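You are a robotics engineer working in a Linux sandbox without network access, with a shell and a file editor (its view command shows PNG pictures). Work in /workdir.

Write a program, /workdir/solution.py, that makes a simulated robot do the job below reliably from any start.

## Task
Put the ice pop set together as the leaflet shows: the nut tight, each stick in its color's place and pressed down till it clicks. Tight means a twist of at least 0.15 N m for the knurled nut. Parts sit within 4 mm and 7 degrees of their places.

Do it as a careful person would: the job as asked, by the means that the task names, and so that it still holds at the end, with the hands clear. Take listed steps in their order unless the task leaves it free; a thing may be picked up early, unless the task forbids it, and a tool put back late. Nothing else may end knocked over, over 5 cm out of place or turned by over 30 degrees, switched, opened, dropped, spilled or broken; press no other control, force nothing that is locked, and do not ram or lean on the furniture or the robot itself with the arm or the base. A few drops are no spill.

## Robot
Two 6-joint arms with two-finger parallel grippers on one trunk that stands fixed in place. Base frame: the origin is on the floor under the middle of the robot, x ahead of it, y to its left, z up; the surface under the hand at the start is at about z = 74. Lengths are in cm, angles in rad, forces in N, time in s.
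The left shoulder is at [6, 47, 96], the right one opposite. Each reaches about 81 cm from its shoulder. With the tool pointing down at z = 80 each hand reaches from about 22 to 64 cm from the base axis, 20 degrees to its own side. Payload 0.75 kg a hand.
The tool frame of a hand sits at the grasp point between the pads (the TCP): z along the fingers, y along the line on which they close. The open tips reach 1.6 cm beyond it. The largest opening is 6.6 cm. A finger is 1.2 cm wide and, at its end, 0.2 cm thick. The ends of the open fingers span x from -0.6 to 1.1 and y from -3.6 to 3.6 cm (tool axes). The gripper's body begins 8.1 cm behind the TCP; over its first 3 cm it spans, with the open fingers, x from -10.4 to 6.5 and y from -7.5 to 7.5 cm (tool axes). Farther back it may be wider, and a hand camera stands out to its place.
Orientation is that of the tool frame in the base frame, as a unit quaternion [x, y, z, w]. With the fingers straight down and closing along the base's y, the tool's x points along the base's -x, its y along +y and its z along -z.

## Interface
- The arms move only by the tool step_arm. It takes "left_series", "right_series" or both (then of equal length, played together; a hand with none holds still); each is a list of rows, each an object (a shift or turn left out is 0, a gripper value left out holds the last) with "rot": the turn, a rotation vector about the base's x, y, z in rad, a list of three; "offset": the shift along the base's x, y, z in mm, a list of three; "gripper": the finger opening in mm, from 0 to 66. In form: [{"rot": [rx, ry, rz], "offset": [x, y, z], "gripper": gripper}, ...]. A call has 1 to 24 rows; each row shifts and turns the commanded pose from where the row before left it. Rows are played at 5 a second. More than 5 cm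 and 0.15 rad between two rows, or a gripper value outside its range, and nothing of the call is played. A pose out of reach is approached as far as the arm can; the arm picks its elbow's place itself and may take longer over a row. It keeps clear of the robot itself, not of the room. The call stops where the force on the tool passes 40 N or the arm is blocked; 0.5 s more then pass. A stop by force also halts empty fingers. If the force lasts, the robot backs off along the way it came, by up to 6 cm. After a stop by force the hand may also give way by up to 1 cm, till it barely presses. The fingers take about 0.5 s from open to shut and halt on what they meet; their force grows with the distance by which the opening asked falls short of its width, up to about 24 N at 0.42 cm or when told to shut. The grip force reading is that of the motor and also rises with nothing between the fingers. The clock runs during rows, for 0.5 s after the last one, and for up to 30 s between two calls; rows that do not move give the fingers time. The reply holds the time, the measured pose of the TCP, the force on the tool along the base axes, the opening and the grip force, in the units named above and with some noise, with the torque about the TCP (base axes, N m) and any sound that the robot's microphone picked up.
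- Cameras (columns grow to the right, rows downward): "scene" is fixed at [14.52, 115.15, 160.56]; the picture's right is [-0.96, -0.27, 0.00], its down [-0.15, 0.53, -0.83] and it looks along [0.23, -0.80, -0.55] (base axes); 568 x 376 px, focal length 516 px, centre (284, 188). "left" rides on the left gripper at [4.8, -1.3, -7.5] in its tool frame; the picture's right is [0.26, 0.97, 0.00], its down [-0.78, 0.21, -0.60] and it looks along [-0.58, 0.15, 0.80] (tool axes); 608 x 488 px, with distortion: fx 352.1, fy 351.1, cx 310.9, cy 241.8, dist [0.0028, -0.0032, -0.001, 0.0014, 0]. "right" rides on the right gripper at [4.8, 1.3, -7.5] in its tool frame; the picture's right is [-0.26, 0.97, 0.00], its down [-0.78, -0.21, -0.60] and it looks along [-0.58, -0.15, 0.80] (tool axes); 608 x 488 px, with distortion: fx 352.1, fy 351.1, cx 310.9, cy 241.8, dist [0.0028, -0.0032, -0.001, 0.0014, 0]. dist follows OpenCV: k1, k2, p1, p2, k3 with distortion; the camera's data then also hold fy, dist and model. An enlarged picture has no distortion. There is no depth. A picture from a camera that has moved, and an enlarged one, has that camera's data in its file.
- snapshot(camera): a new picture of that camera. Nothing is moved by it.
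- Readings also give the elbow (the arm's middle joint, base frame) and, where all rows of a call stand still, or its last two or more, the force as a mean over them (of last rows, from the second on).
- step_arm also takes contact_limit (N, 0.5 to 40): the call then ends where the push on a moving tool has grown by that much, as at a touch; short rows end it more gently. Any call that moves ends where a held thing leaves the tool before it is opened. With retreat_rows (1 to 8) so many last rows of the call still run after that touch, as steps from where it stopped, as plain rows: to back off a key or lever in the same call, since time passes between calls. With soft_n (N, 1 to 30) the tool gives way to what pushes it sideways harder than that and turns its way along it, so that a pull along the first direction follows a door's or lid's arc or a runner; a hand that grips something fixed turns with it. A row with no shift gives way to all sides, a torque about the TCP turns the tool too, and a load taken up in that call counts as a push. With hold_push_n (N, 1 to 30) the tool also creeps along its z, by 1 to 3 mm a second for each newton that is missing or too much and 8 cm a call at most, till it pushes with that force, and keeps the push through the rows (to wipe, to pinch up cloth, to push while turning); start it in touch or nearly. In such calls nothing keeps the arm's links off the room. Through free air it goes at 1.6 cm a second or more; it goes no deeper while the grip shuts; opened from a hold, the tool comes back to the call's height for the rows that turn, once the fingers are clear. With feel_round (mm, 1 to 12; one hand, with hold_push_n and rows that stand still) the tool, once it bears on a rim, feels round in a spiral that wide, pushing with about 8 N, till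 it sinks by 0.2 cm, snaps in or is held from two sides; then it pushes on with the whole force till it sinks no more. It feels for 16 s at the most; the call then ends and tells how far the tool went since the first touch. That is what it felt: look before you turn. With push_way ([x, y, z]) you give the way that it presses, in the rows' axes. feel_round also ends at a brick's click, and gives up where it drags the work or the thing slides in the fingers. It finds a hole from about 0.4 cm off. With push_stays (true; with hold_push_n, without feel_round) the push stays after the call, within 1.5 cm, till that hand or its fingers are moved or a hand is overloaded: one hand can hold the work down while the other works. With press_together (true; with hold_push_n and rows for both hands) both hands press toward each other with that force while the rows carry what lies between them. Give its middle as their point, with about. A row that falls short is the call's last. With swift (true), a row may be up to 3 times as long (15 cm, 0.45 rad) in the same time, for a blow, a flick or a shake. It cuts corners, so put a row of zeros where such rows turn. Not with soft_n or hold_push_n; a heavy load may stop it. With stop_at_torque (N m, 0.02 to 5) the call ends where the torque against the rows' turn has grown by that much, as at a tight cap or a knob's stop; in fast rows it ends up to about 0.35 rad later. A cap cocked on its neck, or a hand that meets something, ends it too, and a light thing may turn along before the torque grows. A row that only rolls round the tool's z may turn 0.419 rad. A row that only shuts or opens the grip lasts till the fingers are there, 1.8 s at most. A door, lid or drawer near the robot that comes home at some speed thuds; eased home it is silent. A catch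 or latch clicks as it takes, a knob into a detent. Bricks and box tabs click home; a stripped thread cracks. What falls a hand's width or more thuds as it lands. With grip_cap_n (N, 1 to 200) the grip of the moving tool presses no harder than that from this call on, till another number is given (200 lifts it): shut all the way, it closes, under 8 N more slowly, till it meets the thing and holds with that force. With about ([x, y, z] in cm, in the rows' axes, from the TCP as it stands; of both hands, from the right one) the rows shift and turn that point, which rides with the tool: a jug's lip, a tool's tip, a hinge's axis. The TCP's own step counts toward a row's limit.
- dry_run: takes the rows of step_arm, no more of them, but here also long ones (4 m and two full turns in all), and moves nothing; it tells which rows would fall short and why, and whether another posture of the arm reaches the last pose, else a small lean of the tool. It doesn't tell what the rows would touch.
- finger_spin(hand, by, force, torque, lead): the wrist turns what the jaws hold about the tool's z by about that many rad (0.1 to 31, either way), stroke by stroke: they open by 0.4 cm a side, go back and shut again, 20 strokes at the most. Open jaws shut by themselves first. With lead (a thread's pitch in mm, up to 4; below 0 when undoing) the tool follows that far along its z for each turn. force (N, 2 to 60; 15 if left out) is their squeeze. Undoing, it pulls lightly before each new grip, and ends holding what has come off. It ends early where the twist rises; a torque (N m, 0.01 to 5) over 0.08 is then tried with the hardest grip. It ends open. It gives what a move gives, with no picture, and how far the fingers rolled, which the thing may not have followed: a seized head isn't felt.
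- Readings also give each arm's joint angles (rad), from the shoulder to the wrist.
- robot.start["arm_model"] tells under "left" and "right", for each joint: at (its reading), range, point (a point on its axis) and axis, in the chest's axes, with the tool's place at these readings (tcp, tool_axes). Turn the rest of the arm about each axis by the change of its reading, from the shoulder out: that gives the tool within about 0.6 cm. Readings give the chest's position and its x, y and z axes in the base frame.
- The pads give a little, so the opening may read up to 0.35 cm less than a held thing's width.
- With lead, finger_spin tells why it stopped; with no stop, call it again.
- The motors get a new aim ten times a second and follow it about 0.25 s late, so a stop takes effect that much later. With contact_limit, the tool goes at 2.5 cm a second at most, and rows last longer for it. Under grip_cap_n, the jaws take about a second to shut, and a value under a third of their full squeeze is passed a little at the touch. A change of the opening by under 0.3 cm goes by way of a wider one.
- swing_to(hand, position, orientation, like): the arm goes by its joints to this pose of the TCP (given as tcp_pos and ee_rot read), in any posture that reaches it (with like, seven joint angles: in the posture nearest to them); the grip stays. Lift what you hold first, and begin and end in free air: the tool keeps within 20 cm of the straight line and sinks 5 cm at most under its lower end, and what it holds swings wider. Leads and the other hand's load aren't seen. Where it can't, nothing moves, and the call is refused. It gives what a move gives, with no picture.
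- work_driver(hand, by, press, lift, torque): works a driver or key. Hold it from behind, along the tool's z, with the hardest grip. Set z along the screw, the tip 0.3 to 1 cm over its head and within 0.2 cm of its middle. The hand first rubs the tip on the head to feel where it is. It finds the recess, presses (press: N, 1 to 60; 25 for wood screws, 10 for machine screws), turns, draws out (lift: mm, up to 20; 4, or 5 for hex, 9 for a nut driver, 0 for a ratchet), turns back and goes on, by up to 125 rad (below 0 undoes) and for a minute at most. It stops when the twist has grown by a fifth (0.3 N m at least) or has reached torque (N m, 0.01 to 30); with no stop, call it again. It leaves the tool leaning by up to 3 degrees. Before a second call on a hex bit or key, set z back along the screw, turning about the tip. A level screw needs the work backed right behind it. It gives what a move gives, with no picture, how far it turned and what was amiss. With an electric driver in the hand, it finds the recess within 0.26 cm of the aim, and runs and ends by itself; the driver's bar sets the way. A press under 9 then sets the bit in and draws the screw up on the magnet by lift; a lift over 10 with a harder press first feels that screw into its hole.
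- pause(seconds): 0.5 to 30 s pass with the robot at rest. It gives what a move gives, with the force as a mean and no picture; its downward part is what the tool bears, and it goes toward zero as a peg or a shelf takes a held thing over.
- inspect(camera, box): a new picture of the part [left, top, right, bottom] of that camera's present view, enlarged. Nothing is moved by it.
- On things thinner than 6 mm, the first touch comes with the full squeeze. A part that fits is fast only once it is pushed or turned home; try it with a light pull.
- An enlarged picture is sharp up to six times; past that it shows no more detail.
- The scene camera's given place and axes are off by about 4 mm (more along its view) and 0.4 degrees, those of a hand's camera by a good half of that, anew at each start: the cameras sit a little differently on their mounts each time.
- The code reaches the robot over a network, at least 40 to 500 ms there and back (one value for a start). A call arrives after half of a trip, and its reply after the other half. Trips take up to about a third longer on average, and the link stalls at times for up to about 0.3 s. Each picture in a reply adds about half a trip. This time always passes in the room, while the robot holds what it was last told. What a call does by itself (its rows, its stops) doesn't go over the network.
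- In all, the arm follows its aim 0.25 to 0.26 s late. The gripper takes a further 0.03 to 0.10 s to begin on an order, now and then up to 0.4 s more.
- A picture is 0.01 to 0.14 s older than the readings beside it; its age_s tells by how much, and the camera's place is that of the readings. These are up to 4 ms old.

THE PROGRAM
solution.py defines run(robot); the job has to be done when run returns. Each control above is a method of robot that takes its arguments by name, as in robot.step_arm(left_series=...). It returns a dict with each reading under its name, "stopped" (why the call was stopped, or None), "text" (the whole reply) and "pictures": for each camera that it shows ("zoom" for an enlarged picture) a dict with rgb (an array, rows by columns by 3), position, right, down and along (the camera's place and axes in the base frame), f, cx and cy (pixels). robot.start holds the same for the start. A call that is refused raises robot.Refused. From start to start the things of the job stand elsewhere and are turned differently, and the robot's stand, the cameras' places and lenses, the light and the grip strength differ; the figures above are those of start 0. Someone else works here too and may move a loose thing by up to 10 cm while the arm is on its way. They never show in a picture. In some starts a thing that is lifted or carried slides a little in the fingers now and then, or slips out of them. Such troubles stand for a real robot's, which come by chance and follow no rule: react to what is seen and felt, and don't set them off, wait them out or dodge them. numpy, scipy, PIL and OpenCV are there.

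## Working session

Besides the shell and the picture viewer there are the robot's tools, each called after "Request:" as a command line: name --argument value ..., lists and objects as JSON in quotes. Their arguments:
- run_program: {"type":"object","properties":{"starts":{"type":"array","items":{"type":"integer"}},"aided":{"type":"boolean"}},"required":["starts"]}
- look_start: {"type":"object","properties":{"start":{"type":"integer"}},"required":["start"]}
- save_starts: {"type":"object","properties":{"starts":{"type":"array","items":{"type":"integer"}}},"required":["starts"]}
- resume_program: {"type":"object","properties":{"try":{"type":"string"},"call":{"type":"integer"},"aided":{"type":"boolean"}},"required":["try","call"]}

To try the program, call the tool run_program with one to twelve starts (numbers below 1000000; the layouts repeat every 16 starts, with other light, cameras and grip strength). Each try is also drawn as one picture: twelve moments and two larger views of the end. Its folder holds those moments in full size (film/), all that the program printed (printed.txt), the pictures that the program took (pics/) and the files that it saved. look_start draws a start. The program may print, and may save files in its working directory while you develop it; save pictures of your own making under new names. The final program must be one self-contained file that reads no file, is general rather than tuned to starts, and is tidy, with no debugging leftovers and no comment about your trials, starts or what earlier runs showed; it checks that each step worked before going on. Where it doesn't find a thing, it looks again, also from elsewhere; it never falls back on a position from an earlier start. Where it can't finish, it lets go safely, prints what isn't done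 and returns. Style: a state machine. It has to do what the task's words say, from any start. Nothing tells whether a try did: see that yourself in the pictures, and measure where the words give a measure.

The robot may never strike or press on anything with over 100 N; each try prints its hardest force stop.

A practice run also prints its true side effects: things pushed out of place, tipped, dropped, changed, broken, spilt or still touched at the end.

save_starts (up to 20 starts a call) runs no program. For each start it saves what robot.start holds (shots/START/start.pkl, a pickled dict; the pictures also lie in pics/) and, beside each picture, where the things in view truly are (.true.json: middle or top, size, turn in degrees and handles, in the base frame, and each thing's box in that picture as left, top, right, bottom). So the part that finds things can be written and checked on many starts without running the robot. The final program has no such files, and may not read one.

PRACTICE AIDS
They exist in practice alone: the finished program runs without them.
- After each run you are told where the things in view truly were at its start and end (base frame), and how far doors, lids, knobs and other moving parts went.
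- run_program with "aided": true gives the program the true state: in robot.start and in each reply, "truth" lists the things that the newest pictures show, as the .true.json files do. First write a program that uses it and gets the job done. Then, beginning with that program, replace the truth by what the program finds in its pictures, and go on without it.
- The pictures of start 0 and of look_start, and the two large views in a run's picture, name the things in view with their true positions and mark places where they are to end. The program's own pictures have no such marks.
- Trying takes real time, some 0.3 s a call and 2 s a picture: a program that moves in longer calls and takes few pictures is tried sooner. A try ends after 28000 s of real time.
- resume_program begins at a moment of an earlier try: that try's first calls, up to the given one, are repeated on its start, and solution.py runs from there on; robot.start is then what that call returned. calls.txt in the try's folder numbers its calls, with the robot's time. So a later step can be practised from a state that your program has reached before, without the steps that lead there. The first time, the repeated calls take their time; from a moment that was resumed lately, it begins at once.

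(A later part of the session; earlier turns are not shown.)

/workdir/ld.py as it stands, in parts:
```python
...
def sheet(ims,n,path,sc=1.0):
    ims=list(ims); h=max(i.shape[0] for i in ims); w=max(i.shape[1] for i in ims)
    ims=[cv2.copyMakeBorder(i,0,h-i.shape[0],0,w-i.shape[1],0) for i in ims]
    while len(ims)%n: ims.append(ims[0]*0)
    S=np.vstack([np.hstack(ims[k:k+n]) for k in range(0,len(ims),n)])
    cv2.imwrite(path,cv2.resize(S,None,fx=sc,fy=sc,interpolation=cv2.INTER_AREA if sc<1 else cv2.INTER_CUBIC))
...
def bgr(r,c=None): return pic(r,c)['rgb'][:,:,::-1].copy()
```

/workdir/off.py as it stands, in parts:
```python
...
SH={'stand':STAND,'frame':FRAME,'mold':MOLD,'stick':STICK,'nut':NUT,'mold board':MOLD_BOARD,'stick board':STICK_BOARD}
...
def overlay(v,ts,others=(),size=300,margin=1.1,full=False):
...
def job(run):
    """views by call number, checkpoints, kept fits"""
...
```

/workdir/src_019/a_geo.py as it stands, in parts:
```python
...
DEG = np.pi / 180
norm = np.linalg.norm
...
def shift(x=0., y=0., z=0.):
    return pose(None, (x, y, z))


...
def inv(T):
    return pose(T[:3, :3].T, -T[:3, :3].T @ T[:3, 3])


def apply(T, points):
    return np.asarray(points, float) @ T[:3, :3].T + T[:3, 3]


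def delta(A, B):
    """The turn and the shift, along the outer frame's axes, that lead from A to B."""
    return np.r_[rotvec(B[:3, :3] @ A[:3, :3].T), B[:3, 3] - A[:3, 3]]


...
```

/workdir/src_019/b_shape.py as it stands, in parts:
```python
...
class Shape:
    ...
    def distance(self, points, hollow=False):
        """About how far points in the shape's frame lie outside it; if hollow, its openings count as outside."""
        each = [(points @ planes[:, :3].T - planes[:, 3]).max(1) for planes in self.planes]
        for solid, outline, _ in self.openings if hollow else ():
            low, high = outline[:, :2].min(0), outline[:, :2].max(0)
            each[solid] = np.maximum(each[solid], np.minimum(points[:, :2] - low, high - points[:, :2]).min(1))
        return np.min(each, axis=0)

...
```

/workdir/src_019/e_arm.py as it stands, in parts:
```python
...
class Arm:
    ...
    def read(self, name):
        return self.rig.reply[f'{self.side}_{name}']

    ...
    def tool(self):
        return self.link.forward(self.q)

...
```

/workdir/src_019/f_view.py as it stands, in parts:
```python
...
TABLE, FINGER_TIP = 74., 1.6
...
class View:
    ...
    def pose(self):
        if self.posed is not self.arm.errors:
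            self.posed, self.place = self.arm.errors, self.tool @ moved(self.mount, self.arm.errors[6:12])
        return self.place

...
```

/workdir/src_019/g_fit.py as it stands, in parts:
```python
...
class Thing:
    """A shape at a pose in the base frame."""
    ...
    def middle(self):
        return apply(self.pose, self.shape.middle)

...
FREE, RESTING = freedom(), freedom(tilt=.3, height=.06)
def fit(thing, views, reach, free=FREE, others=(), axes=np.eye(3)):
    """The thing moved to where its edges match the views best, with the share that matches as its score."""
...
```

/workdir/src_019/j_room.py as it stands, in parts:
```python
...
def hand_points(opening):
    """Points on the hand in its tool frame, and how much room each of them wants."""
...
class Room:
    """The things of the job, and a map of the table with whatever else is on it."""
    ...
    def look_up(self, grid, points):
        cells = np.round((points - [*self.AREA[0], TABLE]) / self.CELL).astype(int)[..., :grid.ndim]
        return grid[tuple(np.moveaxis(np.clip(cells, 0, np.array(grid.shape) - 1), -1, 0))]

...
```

```bash
cd /workdir; cat src/i_find.py src/g_fit.py
```

```text
# ---------------------------------------------------------------- finding things

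WORKSPACE = np.array([[20., -66.], [86., 96.]])


class Plan:
    """The views of a level area laid over each other; edges at a chosen height add up, all others blur."""

    def __init__(self, views, area=WORKSPACE, cell=.2):
        self.views, self.corner, self.cell = views, area[0], cell
        self.size = ((area[1] - area[0]) / cell).astype(int)
        self.fields = {}

    def lay(self, view, image, z):
        """A picture as it falls on the level z, and where it is of use."""
        back = inv(view.pose)
        lens = np.array([[view.f, 0, view.centre[0]], [0, view.f, view.centre[1]], [0, 0, 1]])
        warp = lens @ np.c_[back[:3, :2] * self.cell, apply(back, [*self.corner, z])]
        flat, clear = (cv2.warpPerspective(source, warp, tuple(self.size), flags=cv2.WARP_INVERSE_MAP | how)
                       for source, how in ((image, cv2.INTER_LINEAR), (view.clear, cv2.INTER_NEAREST)))
        foot = ((view.pose[:2, 3] - self.corner) / self.cell).astype(int)
        return flat, clear & cv2.circle(np.zeros_like(clear), foot.tolist(), int(36 / self.cell), 1, -1)

    def field(self, z):
        if z not in self.fields:
            total, count = np.zeros((*self.size[::-1], 2), np.float32), np.zeros(self.size[::-1], np.float32)
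            for view in self.views:
                blur = self.cell * view.f / max(view.pose[2, 3] - z, 5) * .4
                flat, clear = self.lay(view, cv2.GaussianBlur(view.rgb, (0, 0), blur), z)
                gx, gy = (cv2.Sobel(flat, cv2.CV_32F, *order, scale=1 / 8) for order in ((1, 0), (0, 1)))
                xx, yy, xy = (cv2.transform(a * b, np.ones((1, 3))) for a, b in ((gx, gx), (gy, gy), (gx, gy)))
                total += np.dstack([yy - xx, -2 * xy]) * (clear / (xx + yy + 50))[..., None]
                count += clear
            self.fields[z] = cv2.GaussianBlur(total / (count[..., None] + min(1., len(self.views) / 6)), (0, 0), .6)
        return self.fields[z]

    def search(self, thing, height, count, depth=.2, turns=np.pi, apart=2.5):
        """The likeliest places for a thing that rests as given, by its edges at a height above the table."""
        shape, field = thing.shape, self.field(TABLE + height)
        index, _ = shape.seen_edges(apply(inv(thing.pose), thing.middle + [.1, .1, 1000]), True)
        points, tangents = apply(thing.pose, shape.point[index]), shape.tangent[index] @ thing.pose[:3, :3].T
        weight = shape.length[index] * norm(tangents[:, :2], axis=1) * (np.abs(points[:, 2] - TABLE - height) < depth)
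        half = int(shape.radius / self.cell) + 2
        padded = cv2.copyMakeBorder(field, half, half, half, half, cv2.BORDER_CONSTANT)
        best, yaws = np.full(field.shape[:2], -1., np.float32), np.zeros(field.shape[:2])
        for yaw in np.arange(0, turns, .45 / norm((points - thing.middle)[weight > 0, :2], axis=1).max()):
            cells = np.round((points - thing.middle) @ rot(EZ * yaw).T / self.cell).astype(int) + half
            angle = 2 * (np.arctan2(tangents[:, 1], tangents[:, 0]) + yaw)
            template = np.zeros((2 * half + 1, 2 * half + 1, 2), np.float32)
            np.add.at(template, (cells[:, 1], cells[:, 0]), np.c_[np.cos(angle), np.sin(angle)] * weight[:, None])
            score = cv2.matchTemplate(padded, template, cv2.TM_CCORR) / weight.sum()
            yaws[score > best] = yaw
            best = np.maximum(best, score)
        places = []
        for _ in range(count):
            row, column = np.unravel_index(best.argmax(), best.shape)
            x, y = self.corner + np.array([column, row]) * self.cell
            places.append(thing.at(level(x, y, 0, yaws[row, column]) @ shift(*-thing.middle[:2]) @ thing.pose))
            places[-1].score = best[row, column]
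            cv2.circle(best, (int(column), int(row)), int(apart / self.cell), -1, -1)
        return places

    def volume(self, colour):
        """For cells above the table, by x, y and z: the share of the views that see this colour there."""
        layers = []
        for z in TABLE + np.arange(0, 16, self.cell):
            laid = [self.lay(view, view.tint(colour), z) for view in self.views]
            seen = np.sum([clear for _, clear in laid], axis=0) + min(.5, len(self.views) / 10)
            layers.append((np.sum([flat * clear for flat, clear in laid], axis=0) / 255 / seen).T)
        return np.dstack(layers).astype(np.float32)

    def search_colour(self, thing, rotations, count):
        """Groups of likely poses for a coloured thing: its colour fills it and does not surround it."""
        shape, volume = thing.shape, self.volume(thing.colour)
        grid = np.stack(np.meshgrid(*[np.arange(-12, 13) * .6] * 3), -1).reshape(-1, 3) + [0, 0, .2]
        distance = shape.distance(grid)
        inside, shell = grid[distance < 0], grid[(distance > .6) & (distance < 1.1)][::5]
        slim = 1 / (norm(inside[:, None] - inside, axis=2) < 1.3).sum(1)
        weights = np.r_[slim / slim.sum(), np.full(len(shell), -1 / len(shell))].astype(np.float32)
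        dense = ndimage.uniform_filter(volume, 3)
        seeds = np.argwhere((dense > .3) & (dense - ndimage.uniform_filter(volume, (15, 15, 1)) > .17)
                            & (dense > .75 * ndimage.maximum_filter(dense, 5)))
        if not len(seeds):
            return []
        padded = np.pad(volume, 16)
        strides = np.array(padded.strides) // padded.itemsize
        points = np.vstack([inside, shell]) - inside.mean(0)
        scores = np.array([padded.ravel('K')[((seeds + 16) @ strides)[:, None]
                                             + np.round(points @ R.T / self.cell).astype(int) @ strides] @ weights
                           for R in rotations])
        places, groups = seeds * self.cell + [*self.corner, TABLE], []
        while len(groups) < count and scores.max() > .15:
            near = norm(places - places[scores.max(0).argmax()], axis=1) < 2.2
            local, group = np.where(near, scores, 0), []
            while len(group) < 3 and local.max() > .15:
                r, seed = np.unravel_index(local.argmax(), local.shape)
                group.append(thing.at(pose(rotations[r], places[seed]) @ pose(None, -inside.mean(0))))
                local[(rotations[:, :, 2] @ rotations[r, :, 2] > .88)
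                      & (np.abs(rotations[:, :, 0] @ rotations[r, :, 0]) > .6)] = 0
            groups.append(group)
            scores[:, near] = 0
        return groups


def rotations_of(tilts, rolls):
    return np.array([rot(EZ * yaw * DEG) @ rot(EY * tilt * DEG) @ rot(EZ * roll * DEG)
                     for yaw in range(0, 360, 15) for tilt in tilts for roll in rolls])


def resting(shape, tilt, roll, height):
    """A pose with the shape's middle at this height above the table; the angles are in degrees."""
    return pose(rot(EY * tilt * DEG) @ rot(EZ * roll * DEG), EZ * (TABLE + height)) @ pose(None, -shape.middle)


def can_rest(thing, others):
    """Whether a thing could lie like this: borne by something, and not sunk into anything."""
    points = apply(thing.pose, thing.shape.cloud)
    lowest = points[:, 2].min() - TABLE
    borne = lowest < .85 or thing.shape is FRAME
    for other in others:
        if norm(other.middle - thing.middle) < other.shape.radius + thing.shape.radius:
            upright = thing.pose[2, 2] > .9 and thing.shape not in (NUT, other.shape)
            gaps = other.shape.distance(apply(inv(other.pose), points), hollow=upright)
            if (gaps < -.3).mean() > .06 or (gaps < .15).mean() > (.6 if upright else .4):
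                return False
            borne |= gaps.min() < .45
    return borne and lowest > -.45


class Finder:
    """Finds the things of the job in some views of an area."""

    def __init__(self, views, known=(), area=WORKSPACE):
        self.views, self.known = views, list(known)
        self.fine, self.coarse = Plan(views, area), Plan(views, area, .5)

    def choose(self, groups, count, least, free=FREE, reach=.8):
        """The best of the guesses after fitting; those that fit badly or lie inside other things drop out."""
        def fitted(guess, views):
            return fit(guess, views_of(guess.middle, self.views, views), reach, free, self.known)

        def score(thing):
            return thing.score

        rough = [max((fitted(guess, 5) for guess in group), key=score) for group in groups]
        chosen = []
        for thing in sorted((fitted(t, 10) for t in rough if t.score > least * .7), key=score, reverse=True):
            if can_rest(thing, self.known): NOTE('found', thing.name, thing.colour, thing.score, thing.in_view, thing.middle) #DEBUG
            if (len(chosen) < count and thing.score > least and thing.in_view > 3 * thing.shape.radius
                    and can_rest(thing, self.known)):
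                chosen.append(thing)
                self.known.append(thing)
        return chosen

    def plate(self, shape, heights, top, least=.5, turns=1):
        """A flat thing at one of these heights above the table, found by the edges of its top face."""
        guesses = [guess for z in heights for guess in self.fine.search(Thing(shape, shift(z=TABLE + z)), z + top, 2)]
        if turns == 2:
            middle = shape.point[np.abs(shape.point[:, 2] - top) < .1].mean(0)
            guesses += [g.at(g.pose @ pose(rot(EZ * np.pi), middle) @ pose(None, -middle)) for g in guesses]
        return self.choose([[guess] for guess in guesses], 1, least, freedom(tilt=1, height=.3))

    def stand(self):
        return self.plate(STAND, [0], .8)

    def frame(self):
        return self.plate(FRAME, [2], FRAME_THICK) or self.plate(FRAME, [0, 1, 3, POST_TOP, PIN_TOP], FRAME_THICK)

    def board(self, shape):
        return self.plate(shape, [0], 2 * shape.half[2], .35, 2)

    def upright_molds(self, count):
        guesses = self.fine.search(Thing(MOLD, shift(z=TABLE + .2)), MOLD_TOP + .2, count + 3)
        return self.choose([[guess] for guess in guesses], count, .42, freedom(tilt=3, height=.5))

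    def fallen_molds(self, count, floor):
        """Molds that lie on a side or stand on their heads, at this height above the table."""
        groups = []
        for tilt, roll, z, top, depth in ((83, 90, 1.45, 1.85, 2.), (83, 0, 2.45, 2.85, 2.), (180, 0, 4.4, 2.85, .4)):
            fallen = Thing(MOLD, resting(MOLD, tilt, roll, floor + z))
            for guess in self.fine.search(fallen, floor + top, 16 if tilt < 90 else 6, depth, 2 * np.pi, 1.5):
                groups.append([guess, guess.at(pose(rot(EZ * np.pi), guess.middle) @ pose(None, -guess.middle) @ guess.pose)])
        return self.choose(groups, count, .42, reach=1.)

    def sticks(self, colour, count):
        """Sticks are found by their colour or, beside something of the same colour, by their edges."""
        rotations = rotations_of((0, 20, 45, 68, 80, 92, 104, 115, 128), (0, 45, 90, 135))
        groups = self.coarse.search_colour(Thing(STICK, None, colour), rotations, count + 4)
        count -= len(self.choose(groups, count, .62))
        if count:
            for tilt, roll, z in ((105, 90, 1.8), (115, 0, 2.7), (77, 90, 1.8), (68, 0, 2.7)):
                places = self.fine.search(Thing(STICK, resting(STICK, tilt, roll, z), colour), z, 60, 3., 2 * np.pi, 1.5)
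                groups += [[guess] for guess in places if self.is_tinted(guess)]
            self.choose(groups, count, .45)

    def is_tinted(self, stick):
        axis = apply(stick.pose, np.outer(np.arange(-2, 4), EZ))
        shares = [v.sample(v.tint(stick.colour), v.project(axis)).mean() / 255 for v in views_of(stick.middle, self.views, 6)]
        return np.median(shares or [0]) > .5

    def is_dark(self, point):
        """Whether a spot is without colour and no brighter than its pictures are on the whole."""
        seen = [(v.sample(v.smooth, v.project(point[None]))[0], v.smooth[v.clear > 0][::97].mean())
                for v in views_of(point, self.views, 6)]
        return bool(seen) and np.median([max(rgb.mean() / mean, np.ptp(rgb) / (.4 * rgb.max() + 1)) for rgb, mean in seen]) < 1

    def hole_shade(self, nut):
        """How bright the middle of a nut's underside is beside its rim; a value in between if no view shows it."""
        shades = []
        for view in views_of(nut.middle, self.views, 10):
            if angle_between(view.pose[:3, 3] - nut.pose[:3, 3], -nut.pose[:3, 2]) < 1.2:
                middle, rim = (view.sample(view.smooth, view.project(apply(nut.pose, disc(r, 0)))).sum(1) for r in (.17, .62))
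                shades.append(np.percentile(middle, 25) / (np.median(rim) + 1))
        return np.median(shades or [.8])

    def nut(self, floor):
        """The nut, either way up, leaning or on its side, at this height above the table."""
        groups = []
        for tilt, z, top, depth, turns in ((0, .85, NUT_TOP, .2, .01), (90, 1.15, 1.5, 1., np.pi)):
            places = self.fine.search(Thing(NUT, resting(NUT, tilt, 0, floor + z)), floor + top, 60, depth, turns, 1.5)
            groups += [[guess] for guess in places
                       if self.is_dark(guess.middle) and can_rest(guess.at(shift(z=.3) @ guess.pose), self.known)][:8]
        for nut in self.choose(groups, 1, .45, freedom(tilt=5, height=.5)):
            views, others = views_of(nut.middle, self.views, 8), self.known[:-1]
            for R in rotations_of((45, 90), [0])[np.arange(48) % 6 < 2]:
                seen = fit(nut.at(pose(R, nut.middle) @ pose(None, -NUT.middle)), views, .6, FREE, others)
                if seen.score > nut.score + .06 and abs(seen.pose[:3, 2] @ nut.pose[:3, 2]) < .97 and can_rest(seen, others):
                    nut.pose, nut.score = seen.pose, seen.score
            nut.pose = min(nut, nut.at(nut.pose @ shift(z=NUT_TOP) @ turn(EX * np.pi)), key=self.hole_shade).pose


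# ---------------------------------------------------------------- fitting shapes to pictures

class Thing:
    """A shape at a pose in the base frame."""

    def __init__(self, shape, T, colour=None):
        self.name, self.shape, self.pose, self.colour = NAMES[shape], shape, T, colour
        self.score = self.in_view = 0.

    def at(self, T):
        return Thing(self.shape, T, self.colour)

    @property
    def middle(self):
        return apply(self.pose, self.shape.middle)

    def hides(self, eye, points):
        rays = points - eye
        near = norm(np.cross(rays, self.middle - eye), axis=1) < self.shape.radius * norm(rays, axis=1)
        if near.any():
            back = inv(self.pose)
            near[near] = self.shape.hides(apply(back, eye), apply(back, points[near]))
        return near


class Edges:
    """The steps in a picture that lie across a thing's edges, within some reach of where they are expected."""

    def __init__(self, view, thing, reach, others):
        self.view = view
        shape, C = thing.shape, view.pose
        to_camera = inv(C) @ thing.pose
        index, _ = shape.seen_edges(inv(to_camera)[:3, 3], thing.colour is None)
        local = apply(to_camera, shape.point[index])
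        index = index[view.sees(view.pixels(local)) & (local[:, 2] > 1)]
        for other in others:
            index = index[~other.hides(C[:3, 3], apply(thing.pose, shape.point[index]) * .995 + C[:3, 3] * .005)]
        self.points = shape.point[index]
        if len(index) < 6:
            self.points = self.points[:0]
            return
        local = apply(to_camera, self.points)
        pixels = view.pixels(local)
        self.zoom = view.f / local[:, 2]

        def in_picture(directions):
            return (view.pixels(local + directions @ to_camera[:3, :3].T * .001) - pixels) / .001

        along = in_picture(shape.tangent[index])
        stretch = norm(along, axis=1) + 1e-9
        along /= stretch[:, None]
        self.normal = along[:, ::-1] * [1, -1]
        outward = (self.normal * in_picture(shape.face_a[index] + shape.face_b[index])).sum(1)
        self.normal[outward < 0] *= -1
        self.weight = shape.length[index] * np.minimum(stretch / self.zoom, 1)
        span = int(np.clip(reach * np.median(self.zoom), 4, 70))
        steps = np.arange(-span - 2, span + 3)
        line = pixels[:, None] + steps[:, None] * self.normal[:, None]
        a, b = (view.sample(view.smooth, line + side * along[:, None]) for side in (1, -1))
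        slope = norm((a + b)[:, 2:] - (a + b)[:, :-2], axis=2) / 4
        before, here, after = slope[:, :-2], slope[:, 1:-1], slope[:, 2:]
        clean = (np.maximum(here - norm(a - b, axis=2)[:, 2:-2] / 2, 0) / (3.5 if shape in (STICK, NUT) else 6)) ** 1.5
        strength = clean / (clean + 1) * ((here > before) & (here >= after) & view.sees(line[:, 2:-2]))
        if thing.colour:
            tint = view.sample(view.tint(thing.colour), line) / 255
            inner, outer = ndimage.maximum_filter1d(tint, 3)[:, :-4], ndimage.minimum_filter1d(tint, 5)[:, 4:]
            strength *= np.clip((inner - outer) / .4, .4 * inner, 1)
        offset = steps[2:-2] + np.clip((before - after) / (2 * (before + after - 2 * here) - 1e-6), -.5, .5)
        best = np.argsort(-strength, axis=1)[:, :5]
        self.strength = np.take_along_axis(strength, best, 1)
        self.found = np.take_along_axis(offset, best, 1) + (pixels * self.normal).sum(1, keepdims=True)

    def expected(self, to_camera):
        return (self.view.pixels(apply(to_camera, self.points)) * self.normal).sum(1)

    def match(self, T, slack):
        """For each edge point: the step nearby, how well it matches and the spread of its place in pixels."""
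        spread = np.hypot(slack * self.zoom, 1.)
        expected = self.expected(inv(self.view.pose) @ T)
        off = self.found - expected[:, None]
        likely = self.strength * np.exp(-.5 * (off / spread[:, None]) ** 2)
        return expected + (likely ** 2 * off).sum(1) / ((likely ** 2).sum(1) + 1e-9), likely.max(1), spread

    def equations(self, T, slack, pivot):
        """Normal equations for a turn about the pivot and a shift, along the base's axes."""
        found, likely, spread = self.match(T, slack)
        C = self.view.pose
        local = apply(inv(C) @ T, self.points)
        pull = np.c_[self.normal, -(self.normal * local[:, :2]).sum(1) / local[:, 2]] * self.zoom[:, None] @ C[:3, :3].T
        J = np.c_[np.cross(apply(T, self.points) - pivot, pull), pull]
        w = likely * self.weight / spread ** 2 * min(2., 60 / self.weight.sum())
        return J.T @ (J * w[:, None]), J.T @ (w * (found - self.expected(inv(C) @ T)))


def edges_of(thing, views, reach, others=()):
    return [e for e in (Edges(view, thing, reach, others) for view in views) if len(e.points)]


def freedom(tilt=20., yaw=20., level=3., height=3.):
    """How far a fit may stray from its first guess: in degrees and cm."""
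    return np.array([tilt * DEG, tilt * DEG, yaw * DEG, level, level, height])


FREE, RESTING = freedom(), freedom(tilt=.3, height=.06)


def fit(thing, views, reach, free=FREE, others=(), axes=np.eye(3)):
    """The thing moved to where its edges match the views best, with the share that matches as its score."""
    thing, anchor = thing.at(thing.pose), thing.pose @ pose(None, thing.shape.middle)
    both = np.kron(np.eye(2), axes)
    prior = both @ np.diag(free ** -2.) @ both.T
    while True:
        edges = edges_of(thing, views, reach, others)
        for slack in np.geomspace(reach / 2, reach / 5, 5):
            centred = thing.pose @ pose(None, thing.shape.middle)
            sums = [e.equations(thing.pose, slack, thing.middle) for e in edges]
            step = np.linalg.solve(prior + sum(H for H, _ in sums), prior @ delta(centred, anchor) + sum(b for _, b in sums))
            thing.pose = moved(centred, step) @ pose(None, -thing.shape.middle)
        if reach < .3:
            break
        reach = max(reach / 2, .25)
    rate(thing, edges)
    return thing


def rate(thing, edges):
    """Notes how much of the thing's edges is in view, in cm, and which share of them the pictures bear out."""
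    thing.in_view = sum(e.weight.sum() for e in edges)
    thing.score = sum(e.match(thing.pose, .07)[1] @ e.weight for e in edges) / (thing.in_view + 1.)
    return thing.score


def views_of(point, views, count):
    """The nearest views that have this point in sight."""
    seeing = [v for v in views if v.sees(v.project(point[None]))[0] and (point - v.pose[:3, 3]) @ v.pose[:3, 2] > 1]
    return sorted(seeing, key=lambda v: norm(v.pose[:3, 3] - point))[:count]
```

```bash
cd /workdir; sed -n '/^\[13[0-9]\]/p;/^\[14[0-5]\]/p' runs/019_start10/trace.txt | cut -c1-260; sed -n 132,143p runs/019_start10/calls.txt | cut -c1-300; ls runs/019_start10; cat off.py; cat ld.py
```

```text
[130]   down -0.30 [-0.05 -0.1   0.01] -0.01 [-1.3, -0.4, 8.6]
[133] locate frame 0.76 81.79 [ 0.17 -0.03 -0.09  0.01  0.03  0.01]
[133] STATE FRAME clock 283.00 cpu 78.03 MB 448
[133] STATE NUT clock 283.00 cpu 78.04 MB 448
[133] seize nut [ 40.84 -42.41  74.71] right top 2.30 tilt 0.00 then 0.00 cost 4.87 [3.5 0.  2.5]
[135] locate nut 0.67 7.14 [ 0.02  0.   -0.36 -0.06 -0.01  0.  ]
[139] step_arm >> stopped in row 2 (right hand): the force on the tool passed its limit at 46 N (the readings are from after the stop); the commanded pose is now the measured one
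[139] TROUBLE stopped in row 2 (right hand): the force on the tool passed its limit at 46 N (the readings are from after the stop); the commanded pose is now the measured one
[139] STATE RECOVER clock 295.80 cpu 80.26 MB 448
132 283.0 s step_arm
133 283.4 s snapshot
134 289.3 s step_arm
135 289.6 s snapshot
136 291.3 s step_arm
137 292.5 s step_arm
138 294.5 s step_arm
139 295.8 s step_arm
140 296.8 s step_arm
141 298.9 s step_arm
142 302.4 s step_arm
143 303.7 s step_arm
calls.txt
film
film.png
log.pkl
pics
points.pkl
printed.txt
solution.py
trace.txt
from ld import *
import time,json,os,sys
exec(''.join(open(f).read() for f in sorted(glob.glob('src/*.py'))))
ZO={'ice pop stand':4.35,'slotted frame':1.25,'ice pop mold':4.4,'knurled nut':.85,'mold drying board':1.5,'stick drying board':3.25}
def survey(run,cal=True):
    L=load(run)
    class R: start=L[0][2]
    g=Rig(R); V=[]; truth={}
    for n,k,r in L:
        g.reply.update(r)
        for t in r.get('truth',[]): truth[(t['name'],tuple(np.round(t['centre'][:2])))]=t
        if n=='snapshot' and k['camera']!='scene':
            a=getattr(g,k['camera']); V.append(View(pic(r),a))
    f=f'v/cal_{run}.pkl'
    if cal and os.path.exists(f):
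        e,g.points=pickle.load(open(f,'rb'))
        for a,x in zip(g.arms,e): a.adopt(x)
        for v in V: v.mask_fingers()
    return g,V,list(truth.values())

def CHECKPOINT(*a): pass
def NOTE(*a,keep=None):
    if os.environ.get('V'): print('     ',*[('%.2f'%x if isinstance(x,float) else x) for x in a])
SH={'stand':STAND,'frame':FRAME,'mold':MOLD,'stick':STICK,'nut':NUT,'mold board':MOLD_BOARD,'stick board':STICK_BOARD}
def things(run): return [Thing(SH[n],T,c) for n,T,c in pickle.load(open(f'v/things_{run}.pkl','rb'))]
def overlay(v,ts,others=(),size=300,margin=1.1,full=False):
    c=v.project(ts[0].middle); r=ts[0].shape.radius*v.f/norm(v.pose[:3,3]-ts[0].middle)*margin; sc=size/2/r
    if full: sc=full; c=np.zeros(2); r=0
    im=cv2.warpAffine(v.rgb[:,:,::-1],np.array([[sc,0,-(c[0]-r)*sc],[0,sc,-(c[1]-r)*sc]]),tuple((v.size*sc).astype(int)) if full else (size,size),flags=cv2.INTER_CUBIC)
    for t in ts:
        e=Edges(v,t,.3,[o for o in list(others)+list(ts) if o is not t])
        if len(e.points):
            for u,l in zip(v.project(apply(t.pose,e.points)),e.match(t.pose,.07)[1]): cv2.circle(im,tuple(np.round((u-c+r)*sc*8).astype(int)),8,(0,int(255*min(1,l*1.5)),int(255*min(1,2-2*l))),-1,cv2.LINE_AA,3)
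    return im
def job(run):
    """views by call number, checkpoints, kept fits"""
    L=load(run); P,K=pickle.load(open(f'runs/{run}/points.pkl','rb'))
    class R: start=L[0][2]
    p=P[min(P)]; R.start={**p['start'],**R.start}
    g=Rig(R); V={}
    for a,e,gr in zip(g.arms,p['errors'],p['gray']): a.adopt(e); a.gray=gr
    class Lazy(dict):
        def __missing__(s,i):
            g.reply.update(S[i]); return View(pic(L[i][2]),getattr(g,L[i][1]['camera']))
    S={}
    for i,(n,k,r) in enumerate(L):
        g.reply.update(r)
        if n=='snapshot' and k['camera']!='scene': S[i]=dict(g.reply)
    V=Lazy(); V.calls=list(S); g.log=L
    return g,V,P,[(i,w,[Thing(SH[n],T,c) for n,T,c in ts]) for i,w,ts in K]
import pickle,cv2,numpy as np,glob
np.set_printoptions(precision=2,suppress=True,linewidth=170)
def load(run):
    f=open(f'runs/{run}/log.pkl','rb'); L=pickle.load(f)
    if isinstance(L,list): return L
    L=[L]
    try:
        while 1: L.append(pickle.load(f))
    except EOFError: return L
def img(run,i,c): return cv2.imread(f'runs/{run}/pics/{i:03d}_{c}.png')
def sheet(ims,n,path,sc=1.0):
    ims=list(ims); h=max(i.shape[0] for i in ims); w=max(i.shape[1] for i in ims)
    ims=[cv2.copyMakeBorder(i,0,h-i.shape[0],0,w-i.shape[1],0) for i in ims]
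    while len(ims)%n: ims.append(ims[0]*0)
    S=np.vstack([np.hstack(ims[k:k+n]) for k in range(0,len(ims),n)])
    cv2.imwrite(path,cv2.resize(S,None,fx=sc,fy=sc,interpolation=cv2.INTER_AREA if sc<1 else cv2.INTER_CUBIC))
def pic(r,c=None):
    p=r['pictures']; p=dict(p[c] if c else next(iter(p.values()))); p['rgb']=cv2.imdecode(p['rgb'],1); return p
def bgr(r,c=None): return pic(r,c)['rgb'][:,:,::-1].copy()
```

```bash
cd /workdir; cat > t31.py <<'E'
from off import *
run=sys.argv[1]; a,b=int(sys.argv[2]),int(sys.argv[3])
g,V,P,K=job(run)
ims=[]
for i in range(a,b+1):
    n,k,r=g.log[i]
    g.reply.update(r)
    for arm in g.arms:
        if f'{arm.side}_series' in k or k.get('camera')==arm.side: print(i,n,arm.side,arm.tool[:3,3],'z',arm.tool[:3,2],'x',arm.tool[:3,0],arm.read('ft_force'),arm.read('moment'),arm.opening,r.get('stopped'),[l for l in r['text'].splitlines() if 'heard' in l])
    if n=='snapshot': ims.append(bgr(r))
if ims: sheet(ims,min(3,len(ims)),'v/a.png')
E
export OMP_NUM_THREADS=1; python t31.py 019_start10 133 143
```

```text
133 snapshot left [ 33.19  63.54 101.94] z [-0.17 -0.11 -0.98] x [-0.84 -0.51  0.2 ] [3.3, -0.1, -0.2] [0.02, -0.02, 0.02] 6.57 None []
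134 step_arm right [ 40.98 -42.59  80.86] z [-0.  0. -1.] x [-0.51  0.86  0.  ] [0.8, -1.4, 2.3] [0.02, 0.13, -0.02] 4.47 None []
135 snapshot right [ 40.98 -42.59  80.86] z [-0.  0. -1.] x [-0.51  0.86  0.  ] [0.8, -1.4, 2.3] [0.02, 0.13, -0.02] 4.47 None []
136 step_arm right [ 40.69 -42.63  78.23] z [-0.  0. -1.] x [-0.51  0.86  0.  ] [0.4, 0.0, 1.5] [0.01, 0.12, -0.02] 4.47 None []
137 step_arm right [ 40.71 -42.45  78.16] z [ 0.  0. -1.] x [-0.5   0.87  0.  ] [0.4, -1.0, 2.9] [0.0, 0.14, -0.01] 4.47 None []
138 step_arm right [ 40.92 -42.37  76.94] z [ 0.01  0.   -1.  ] x [-0.49  0.87 -0.  ] [-14.7, -2.9, 33.0] [-0.12, 1.16, 0.04] 4.67 None []
139 step_arm right [ 40.84 -42.37  76.27] z [-0.  0. -1.] x [-0.5   0.87  0.  ] [3.4, 1.1, -2.6] [0.0, -0.1, -0.01] 4.74 stopped in row 2 (right hand): the force on the tool passed its limit at 46 N (the readings are from after the stop); the commanded pose is now the measured one []
140 step_arm left [36.72 69.45 87.19] z [ 0.02  0.02 -1.  ] x [-0.01 -1.   -0.02] [-0.6, 0.0, -1.3] [0.03, -0.02, 0.05] 5.98 None []
141 step_arm left [36.43 69.14 91.65] z [ 0.01  0.01 -1.  ] x [-0.01 -1.   -0.01] [-0.4, -0.2, -2.9] [0.06, -0.13, 0.0] 5.98 None []
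142 step_arm left [ 33.04  63.63 101.25] z [-0.18 -0.1  -0.98] x [-0.83 -0.51  0.21] [-1.0, -1.1, -2.1] [0.05, -0.14, 0.0] 6.6 None []
143 step_arm right [ 40.73 -42.43  76.34] z [-0. -0. -1.] x [-0.5   0.87 -0.  ] [4.0, 0.2, -1.7] [0.03, 0.08, -0.04] 5.33 None []
```

View /workdir/v/a.png

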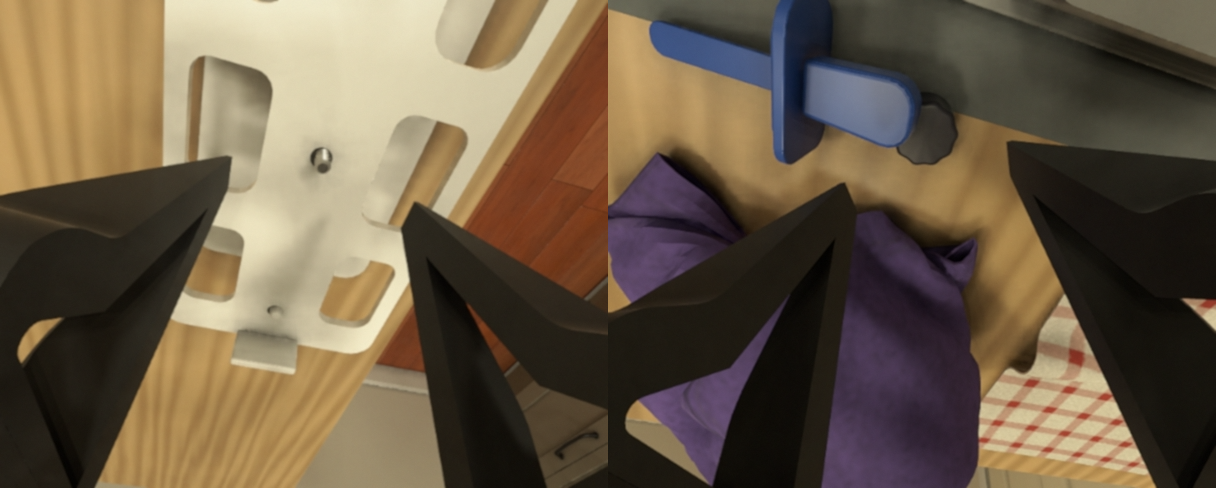

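```bash
cd /workdir; cat > t32.py <<'E'
from off import *
run=sys.argv[1]; 
g,V,P,K=job(run)
ims=[]
for c in map(int,sys.argv[2:]):
    p=P[max(k for k in P if k<=c)]
    ts=[Thing(SH[n],T,col) for n,T,col in p['things']]
    v=V[c]
    ims.append(overlay(v,ts,full=1.3))
    for t in ts:
        if norm(t.middle[:2]-v.tool[:2,3])<12:
            s=fit(t,[v],.8,FREE,[o for o in ts if o is not t]); print(t.name,t.colour,t.middle,t.pose[:3,2],s.score,delta(t.pose,s.pose)/[DEG,DEG,DEG,1,1,1])
sheet(ims,min(2,len(ims)),'v/a.png')
E
export OMP_NUM_THREADS=1; python t32.py 019_start10 135; grep -E "found|things" runs/019_start10/trace.txt | head -70 | grep -E "stick|things|nut"
```

```text
stick blue [ 35.58 -41.83  75.4 ] [0.98 0.03 0.21] 0.6868744775673424 [-3.96 -0.82 -0.13 -0.    0.01 -0.04]
nut None [ 40.78 -42.43  74.7 ] [-0.07 -0.03  1.  ] 0.6929019995233829 [ 1.81  6.43 -0.97 -0.11  0.05 -0.01]
[84] found stick board 0.65 1463.68 [ 43.22 -27.26  77.09]
[84] found stick board 0.65 1481.23 [ 43.24 -27.22  77.23]
[84] found stick blue 0.71 159.05 [ 30.02 -35.8   76.67]
[84] found stick blue 0.62 256.65 [ 35.59 -41.83  75.4 ]
[84] found stick blue 0.62 253.62 [ 35.58 -41.83  75.4 ]
[84] found stick pink 0.75 235.12 [ 57.84 -25.59  75.88]
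[84] found stick pink 0.70 203.58 [ 60.13 -36.71  76.78]
[84] found stick purple 0.70 188.54 [ 31.13 -21.07  76.64]
[84] found stick purple 0.70 226.43 [ 59.5  -18.04  75.84]
[84] found nut 0.71 79.56 [ 40.78 -42.43  74.7 ]
[84] found nut 0.38 59.28 [ 29.14 -50.43  75.18]
[84] things 17
[229] things 17
[803] found stick blue 0.65 247.22 [ 37.27 -40.82  75.74]
[803] things 17
[923] things 17
```

View /workdir/v/a.png

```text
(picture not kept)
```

```bash
cd /workdir; cat > t33.py <<'E'
from off import *
run=sys.argv[1]; c=int(sys.argv[2]); side=sys.argv[3]; dz=float(sys.argv[4]) if len(sys.argv)>4 else 0
g,V,P,K=job(run)
p=P[max(k for k in P if k<c)]
R=Room.__new__(Room); R.__dict__.update(p['room']); R.things=[Thing(SH[n],T,col) for n,T,col in p['things']]
for i in range(c+1): g.reply.update(g.log[i][2])
arm=getattr(g,side)
pts,w=hand_points(round(arm.opening,1)); W=apply(shift(z=dz)@arm.tool,pts)
def rep(name,d):
    k=d.argmin()
    if d[k]<3: print(name,'gap %.2f wanted %.2f'%(d[k],w[k]),'tool',pts[k],'at',W[k])
rep('map',R.look_up(R.gaps,W)); rep('table',W[:,2]-TABLE)
for t in R.things: rep(f'{t.name} {t.colour} {t.middle}',t.shape.distance(apply(inv(t.pose),W),hollow=True))
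E
export OMP_NUM_THREADS=1; python t33.py 019_start10 138 right; python t33.py 019_start10 138 right -.9; grep -n "def finger_solids" -A22 src/*.py
```

```text
map gap 1.98 wanted 0.22 tool [-0.96 -3.19  0.23] at [ 38.62 -44.78  76.68]
table gap 1.32 wanted 0.10 tool [ 0.5  -2.57  1.6 ] at [ 38.46 -43.2   75.32]
stick board None [ 43.24 -27.22  77.23] gap 0.85 wanted 0.64 tool [ 1.68  5.29 -4.35] at [ 44.65 -38.3   81.33]
stick blue [ 35.58 -41.83  75.4 ] gap 0.20 wanted 0.22 tool [ 0.77 -2.5   0.23] at [ 38.37 -42.94  76.68]
nut None [ 40.78 -42.43  74.7 ] gap 1.02 wanted 0.10 tool [ 0.5  -2.35  1.6 ] at [ 38.65 -43.09  75.32]
map gap 1.67 wanted 0.22 tool [-0.96 -3.19  0.23] at [ 38.62 -44.78  75.78]
table gap 0.42 wanted 0.10 tool [ 0.5  -2.57  1.6 ] at [ 38.46 -43.2   74.42]
stick board None [ 43.24 -27.22  77.23] gap 0.56 wanted 0.64 tool [ 1.68  5.29 -4.35] at [ 44.65 -38.3   80.43]
stick blue [ 35.58 -41.83  75.4 ] gap 0.12 wanted 0.29 tool [ 0.92 -2.59 -0.51] at [ 38.22 -42.85  76.52]
nut None [ 40.78 -42.43  74.7 ] gap 1.07 wanted 0.10 tool [ 0.5  -2.35  1.6 ] at [ 38.65 -43.09  74.42]
src/f_view.py:12:def finger_solids(opening):
src/f_view.py-13-    return [(np.array(solid) + [0, opening / 2, 0]) * [1, side, 1] for solid in FINGER for side in (1, -1)]
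src/f_view.py-14-
src/f_view.py-15-
src/f_view.py-16-def downward(position, yaw=0., lean=0., toward=None):
src/f_view.py-17-    """A tool pose with the fingers down and the camera looking along yaw; it may lean toward a heading."""
src/f_view.py-18-    tip = rot(rot(EZ * (yaw if toward is None else toward)) @ -EY * lean)
src/f_view.py-19-    return pose(tip @ rot(EZ * yaw) @ np.diag([-1., 1, -1]), position)
src/f_view.py-20-
src/f_view.py-21-
src/f_view.py-22-class View:
src/f_view.py-23-    """A picture without distortion; its pose follows the newest calibration of its camera."""
src/f_view.py-24-
src/f_view.py-25-    def __init__(self, picture, arm):
src/f_view.py-26-        self.arm = arm
src/f_view.py-27-        self.posed, self.place = None, None
src/f_view.py-28-        self.f, self.centre = picture['f'], np.array([picture['cx'], picture['cy']])
src/f_view.py-29-        rgb = np.ascontiguousarray(picture['rgb'], np.uint8)
src/f_view.py-30-        if 'dist' in picture:
src/f_view.py-31-            lens, ideal = ([[self.f, 0, self.centre[0]], [0, fy, self.centre[1]], [0, 0, 1]]
src/f_view.py-32-                           for fy in (picture.get('fy', self.f), self.f))
src/f_view.py-33-            rgb = cv2.undistort(rgb, np.array(lens), np.array(picture['dist'], float), None, np.array(ideal))
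src/f_view.py-34-        self.rgb, self.size = rgb, np.array(rgb.shape[1::-1])
```

```bash
cd /workdir; sed -n 1,14p src/f_view.py; sed -n 34,123p src/f_view.py; cat src/b_shape.py | sed -n 1,131p
```

```text
# ---------------------------------------------------------------- cameras

TABLE, FINGER_TIP = 74., 1.6
FINGER = [[[(.5, 0., 1.6), (.5, .22, 1.6), (-.5, .22, 1.6), (-.5, 0., 1.6)],
           [(2.4, 1.08, -8.), (2.4, 4.6, -8.), (-3.7, 4.6, -8.), (-3.7, 1.08, -8.)]],
          [[(1.6, .65, -3.9), (2.55, .75, -4.7), (3., .9, -5.9), (2.9, 1., -7.2), (1.6, 1., -7.2)],
           [(1.6, 3.4, -3.9), (2.55, 3.7, -4.7), (3., 4.2, -5.9), (2.9, 4.6, -7.2), (1.6, 4.6, -7.2)]]]
# Ranges of the angle around gray in the plane of log(R/G) and log(B/G), in degrees.
HUES = {'pink': (4, 38), 'purple': (39, 80), 'blue': (100, 165), 'wood': (-85, -42)}


def finger_solids(opening):
    return [(np.array(solid) + [0, opening / 2, 0]) * [1, side, 1] for solid in FINGER for side in (1, -1)]

        self.rgb, self.size = rgb, np.array(rgb.shape[1::-1])
        u, _, vt = np.linalg.svd(np.array([picture['right'], picture['down'], picture['along']]).T)
        self.given = pose(u @ vt, picture['position'])
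        self.clear = np.zeros(rgb.shape[:2], np.uint8)
        self.clear[3:-3, 3:-3] = 1
        self.cache = {}
        self.motors, self.opening = arm.motors, arm.opening
        self.mount = inv(arm.nominal.forward(self.motors)) @ self.given
        self.mask_fingers()

    @property
    @functools.lru_cache(12)
    def smooth(self):
        return cv2.GaussianBlur(self.rgb.astype(np.float32), (0, 0), .8)

    @property
    def pose(self):
        if self.posed is not self.arm.errors:
            self.posed, self.place = self.arm.errors, self.tool @ moved(self.mount, self.arm.errors[6:12])
        return self.place

    @property
    def tool(self):
        return self.arm.link.forward(self.motors + self.arm.errors[:6])

    def mask_fingers(self):
        covered = np.zeros_like(self.clear)
        for solid in finger_solids(self.opening):
            corners = apply(inv(moved(self.mount, self.arm.errors[6:12])), solid.reshape(-1, 3))
            cv2.fillConvexPoly(covered, cv2.convexHull(self.pixels(corners).astype(np.int32)), 1)
        self.clear[3:-3, 3:-3] = 1 - cv2.dilate(covered, np.ones((11, 11)))[3:-3, 3:-3]

    def pixels(self, local):
        return local[..., :2] / np.maximum(local[..., 2:], .2) * self.f + self.centre

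    def project(self, points):
        return self.pixels(apply(inv(self.pose), points))

    def rays(self, pixels):
        """Unit rays in the camera's own axes."""
        rays = np.c_[(np.reshape(pixels, (-1, 2)) - self.centre) / self.f, np.ones(np.size(pixels) // 2)]
        return rays / norm(rays, axis=1, keepdims=True)

    def on_level(self, pixels, z):
        C = self.pose
        rays = self.rays(pixels) @ C[:3, :3].T
        return C[:3, 3] + rays * (z - C[2, 3]) / np.minimum(rays[:, 2:], -1e-3)

    @staticmethod
    def sample(image, pixels, how=cv2.INTER_LINEAR):
        grid = np.clip(pixels, -1e4, 1e4).astype(np.float32)
        values = cv2.remap(image, grid.reshape(len(grid), -1, 2), None, how)
        return values.reshape(pixels.shape[:-1] + image.shape[2:])

    def sees(self, pixels):
        return self.sample(self.clear, pixels, cv2.INTER_NEAREST) > 0 if len(pixels) else np.zeros(0, bool)

    def chroma(self):
        log = np.log(self.smooth + 4)
        return log[..., [0, 2]] - log[..., [1]] - self.arm.gray.astype(np.float32)

    def tint(self, colour):
        """How much each pixel is of this colour, from 0 to 255."""
        if colour not in self.cache:
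            chroma = self.chroma()
            vivid, hue = norm(chroma, axis=2), np.arctan2(chroma[..., 1], chroma[..., 0]) / DEG
            low, high = HUES[colour]
            share = np.clip((vivid - .15) / .3, 0, 1) * np.clip(np.minimum(hue - low, high - hue) / 8 + .5, 0, 1)
            self.cache[colour] = (share * 255).astype(np.uint8)
        return self.cache[colour]


def around_shoulder(arm, bearing, distance, height, spin=0., lean=0., sway=0.):
    """A tool pose by its bearing (positive outward) and distance from the arm's shoulder."""
    s = np.sign(arm.link.shoulder[1])
    x, y, _ = arm.link.shoulder + rot(EZ * s * bearing) @ EX * distance
    return downward((x, y, TABLE + height), s * (bearing + spin), lean, s * (bearing + sway))


def survey_poses(arm):
    """Tool poses from which a hand sees its half of the table, from many sides."""
    return [around_shoulder(arm, *spot) for spot in (
        (.55, 32, 28, 0., -.2), (0., 28, 30, .2, -.25), (-.5, 32, 27, .1, -.25, .8), (-1., 42, 29, .7, -.25, .6),
        (-1.08, 50, 26, -.3, -.1), (-.75, 46, 29, -1.2, .3, 1.4), (-.25, 44, 27, -1.5, .3, 1.6),
        (.3, 44, 29, -1.5, .3, 1.5), (.15, 56, 27, -2.6, .45, .4), (-.35, 58, 28, -2.5, .5, .5),
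        (-.75, 60, 26, -2.2, .55, .5), (-.95, 60, 27, -1., .5, .3), (-.85, 58, 28, 1.5, .5, -.5),
        (-.95, 58, 26, 2.6, .45, -.3), (-.55, 58, 28, 2.6, .5, -.3), (-.6, 44, 26, 1.6, .3, -1.5),
        (-.05, 46, 29, 1.5, .3, -1.4), (.45, 54, 27, 2.4, .45, -.5), (-.6, 45, 28, .2, .2))]


# ---------------------------------------------------------------- shapes of the parts

def ring(a, b, r, z, x=0., y=0., n=4):
    """A level rounded rectangle with half sizes a, b and corner radius r."""
    r = min(r, a - .01, b - .01)
    points = []
    for k, (sx, sy) in enumerate(((1, 1), (-1, 1), (-1, -1), (1, -1))):
        for t in np.linspace(k, k + 1, n + 1) * np.pi / 2:
            points.append((x + sx * (a - r) + r * np.cos(t), y + sy * (b - r) + r * np.sin(t), z))
    return np.array(points)


def disc(r, z, x=0., y=0., n=20):
    t = np.arange(n) * 2 * np.pi / n
    return np.c_[x + r * np.cos(t), y + r * np.sin(t), np.full(n, z)]


def slab(a, b, r, z0, z1, x=0., y=0.):
    return [ring(a, b, r, z0, x, y), ring(a, b, r, z1, x, y)]


def tongue(a, b, r, root, end):
    """A plate of half width a and half thickness b that runs along z and has a rounded end."""
    s = np.sign(end - root)
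    t = np.linspace(0, np.pi / 2, 5)
    side = np.c_[np.r_[a, a - r + r * np.cos(t)], np.r_[root, end - s * r * (1 - np.sin(t))]]
    outline = np.vstack([side, side[::-1] * [-1, 1]])
    return [np.c_[outline[:, 0], np.full(len(outline), y), outline[:, 1]] for y in (-b, b)]


class Shape:
    """Convex solids, each lofted through rings, with openings in their top faces.

    It keeps points along all edges, and tells which of them a camera sees.
    """

    def __init__(self, solids, openings=(), spacing=.3):
        self.corners, self.planes, self.openings, samples = [], [], list(openings), []
        for index, rings in enumerate(solids):
            self._add_solid(np.array(rings), index, samples, spacing)
        for index, outline, _ in self.openings:
            for p, q in zip(outline, np.roll(outline, -1, 0)):
                self._add_edge(samples, p, q, EZ, unit(np.cross(EZ, q - p)), index, spacing, True)
        (self.point, self.tangent, self.face_a, self.face_b, self.solid, self.length,
         self.is_opening) = map(np.array, zip(*samples))
        self.sharp = np.einsum('ij,ij->i', self.face_a, self.face_b) < .5
        self.on_top = np.maximum(self.face_a[:, 2], self.face_b[:, 2]) > .99
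        self.middle = (self.point.min(0) + self.point.max(0)) / 2
        self.half = self.point.max(0) - self.middle
        self.radius = norm(self.point - self.middle, axis=1).max()
        self.cloud = self.point[np.unique(np.round(self.point / .8), axis=0, return_index=True)[1]]

    def _add_solid(self, rings, index, samples, spacing):
        middle = rings.mean((0, 1))

        def outward(p, u, v):
            normal = unit(np.cross(u, v))
            return normal if normal @ (p - middle) > 0 else -normal

        count = rings.shape[1]
        after = np.roll(rings, -1, 1)
        ends = [outward(r[0], r[count // 3] - r[0], r[2 * count // 3] - r[0]) for r in rings[[0, -1]]]
        sides = [[outward(p, q - p, up - p) for p, q, up in zip(rings[k], after[k], rings[k + 1])]
                 for k in range(len(rings) - 1)]
        faces = [[ends[0]] * count] + sides + [[ends[1]] * count]
        planes = [np.r_[n, n @ r[0]] for n, r in zip(ends, rings[[0, -1]])]
        for k, j in itertools.product(range(len(rings)), range(count)):
            self._add_edge(samples, rings[k, j], after[k, j], faces[k][j], faces[k + 1][j], index, spacing)
            if k < len(sides):
                self._add_edge(samples, rings[k, j], rings[k + 1, j], sides[k][j - 1], sides[k][j], index, spacing)
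                planes.append(np.r_[sides[k][j], sides[k][j] @ rings[k, j]])
        self.corners.append(rings.reshape(-1, 3))
        self.planes.append(np.array(planes))

    @staticmethod
    def _add_edge(samples, p, q, face_a, face_b, index, spacing, opening=False):
        length = norm(q - p)
        count = max(1, round(length / spacing))
        if length > .03:
            for t in (np.arange(count) + .5) / count:
                samples.append((p + t * (q - p), unit(q - p), face_a, face_b, index, length / count, opening))

    def distance(self, points, hollow=False):
        """About how far points in the shape's frame lie outside it; if hollow, its openings count as outside."""
        each = [(points @ planes[:, :3].T - planes[:, 3]).max(1) for planes in self.planes]
        for solid, outline, _ in self.openings if hollow else ():
            low, high = outline[:, :2].min(0), outline[:, :2].max(0)
            each[solid] = np.maximum(each[solid], np.minimum(points[:, :2] - low, high - points[:, :2]).min(1))
        return np.min(each, axis=0)

    def hides(self, eye, points, own=None):
        """Which points lie behind this shape for the eye; all in the shape's frame."""
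        hidden = np.zeros(len(points), bool)
        rays = points - eye
        for index, planes in enumerate(self.planes):
            rate = rays @ planes[:, :3].T
            rate[np.abs(rate) < 1e-9] = 1e-9
            t = (planes[:, 3] - planes[:, :3] @ eye) / rate
            enter = np.where(rate < 0, t, 0).max(1)
            hit = enter < np.where(rate > 0, t, 1).min(1).clip(None, 1) - 1e-4
            if own is not None:
                hit &= own != index
            for solid, outline, through in self.openings:
                if solid == index and through and hit.any():
                    heights = self.corners[index][:, 2]
                    hit &= ~(self._passes(eye, rays, outline, heights.min())
                             & self._passes(eye, rays, outline, heights.max()))
            hidden |= hit
        return hidden

    @staticmethod
    def _passes(eye, rays, outline, z):
        at = eye[:2] + rays[:, :2] * np.minimum((z - eye[2]) / (rays[:, 2:] + 1e-9), 1)
        low, high = outline[:, :2].min(0), outline[:, :2].max(0)
        return (np.abs((2 * at - low - high) / (high - low - .1)) ** 4).sum(1) < 1

    def seen_edges(self, eye, creases):
        """Indices of the edge points that an eye in the shape's frame sees, and which are on its outline."""
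        look = eye - self.point
        a = np.einsum('ij,ij->i', look, self.face_a) > 0
        b = np.einsum('ij,ij->i', look, self.face_b) > 0
        chosen = np.where(self.is_opening, a & creases, (a != b) | (a & self.sharp & creases))
        index = np.flatnonzero(chosen)
        out = self.face_a[index] + self.face_b[index]
        points = self.point[index] + .02 * out
        if not creases:
            points = eye + (points - eye) * 3
        index = index[~self.hides(eye, points, self.solid[index])]
        return index, (a != b)[index]
```

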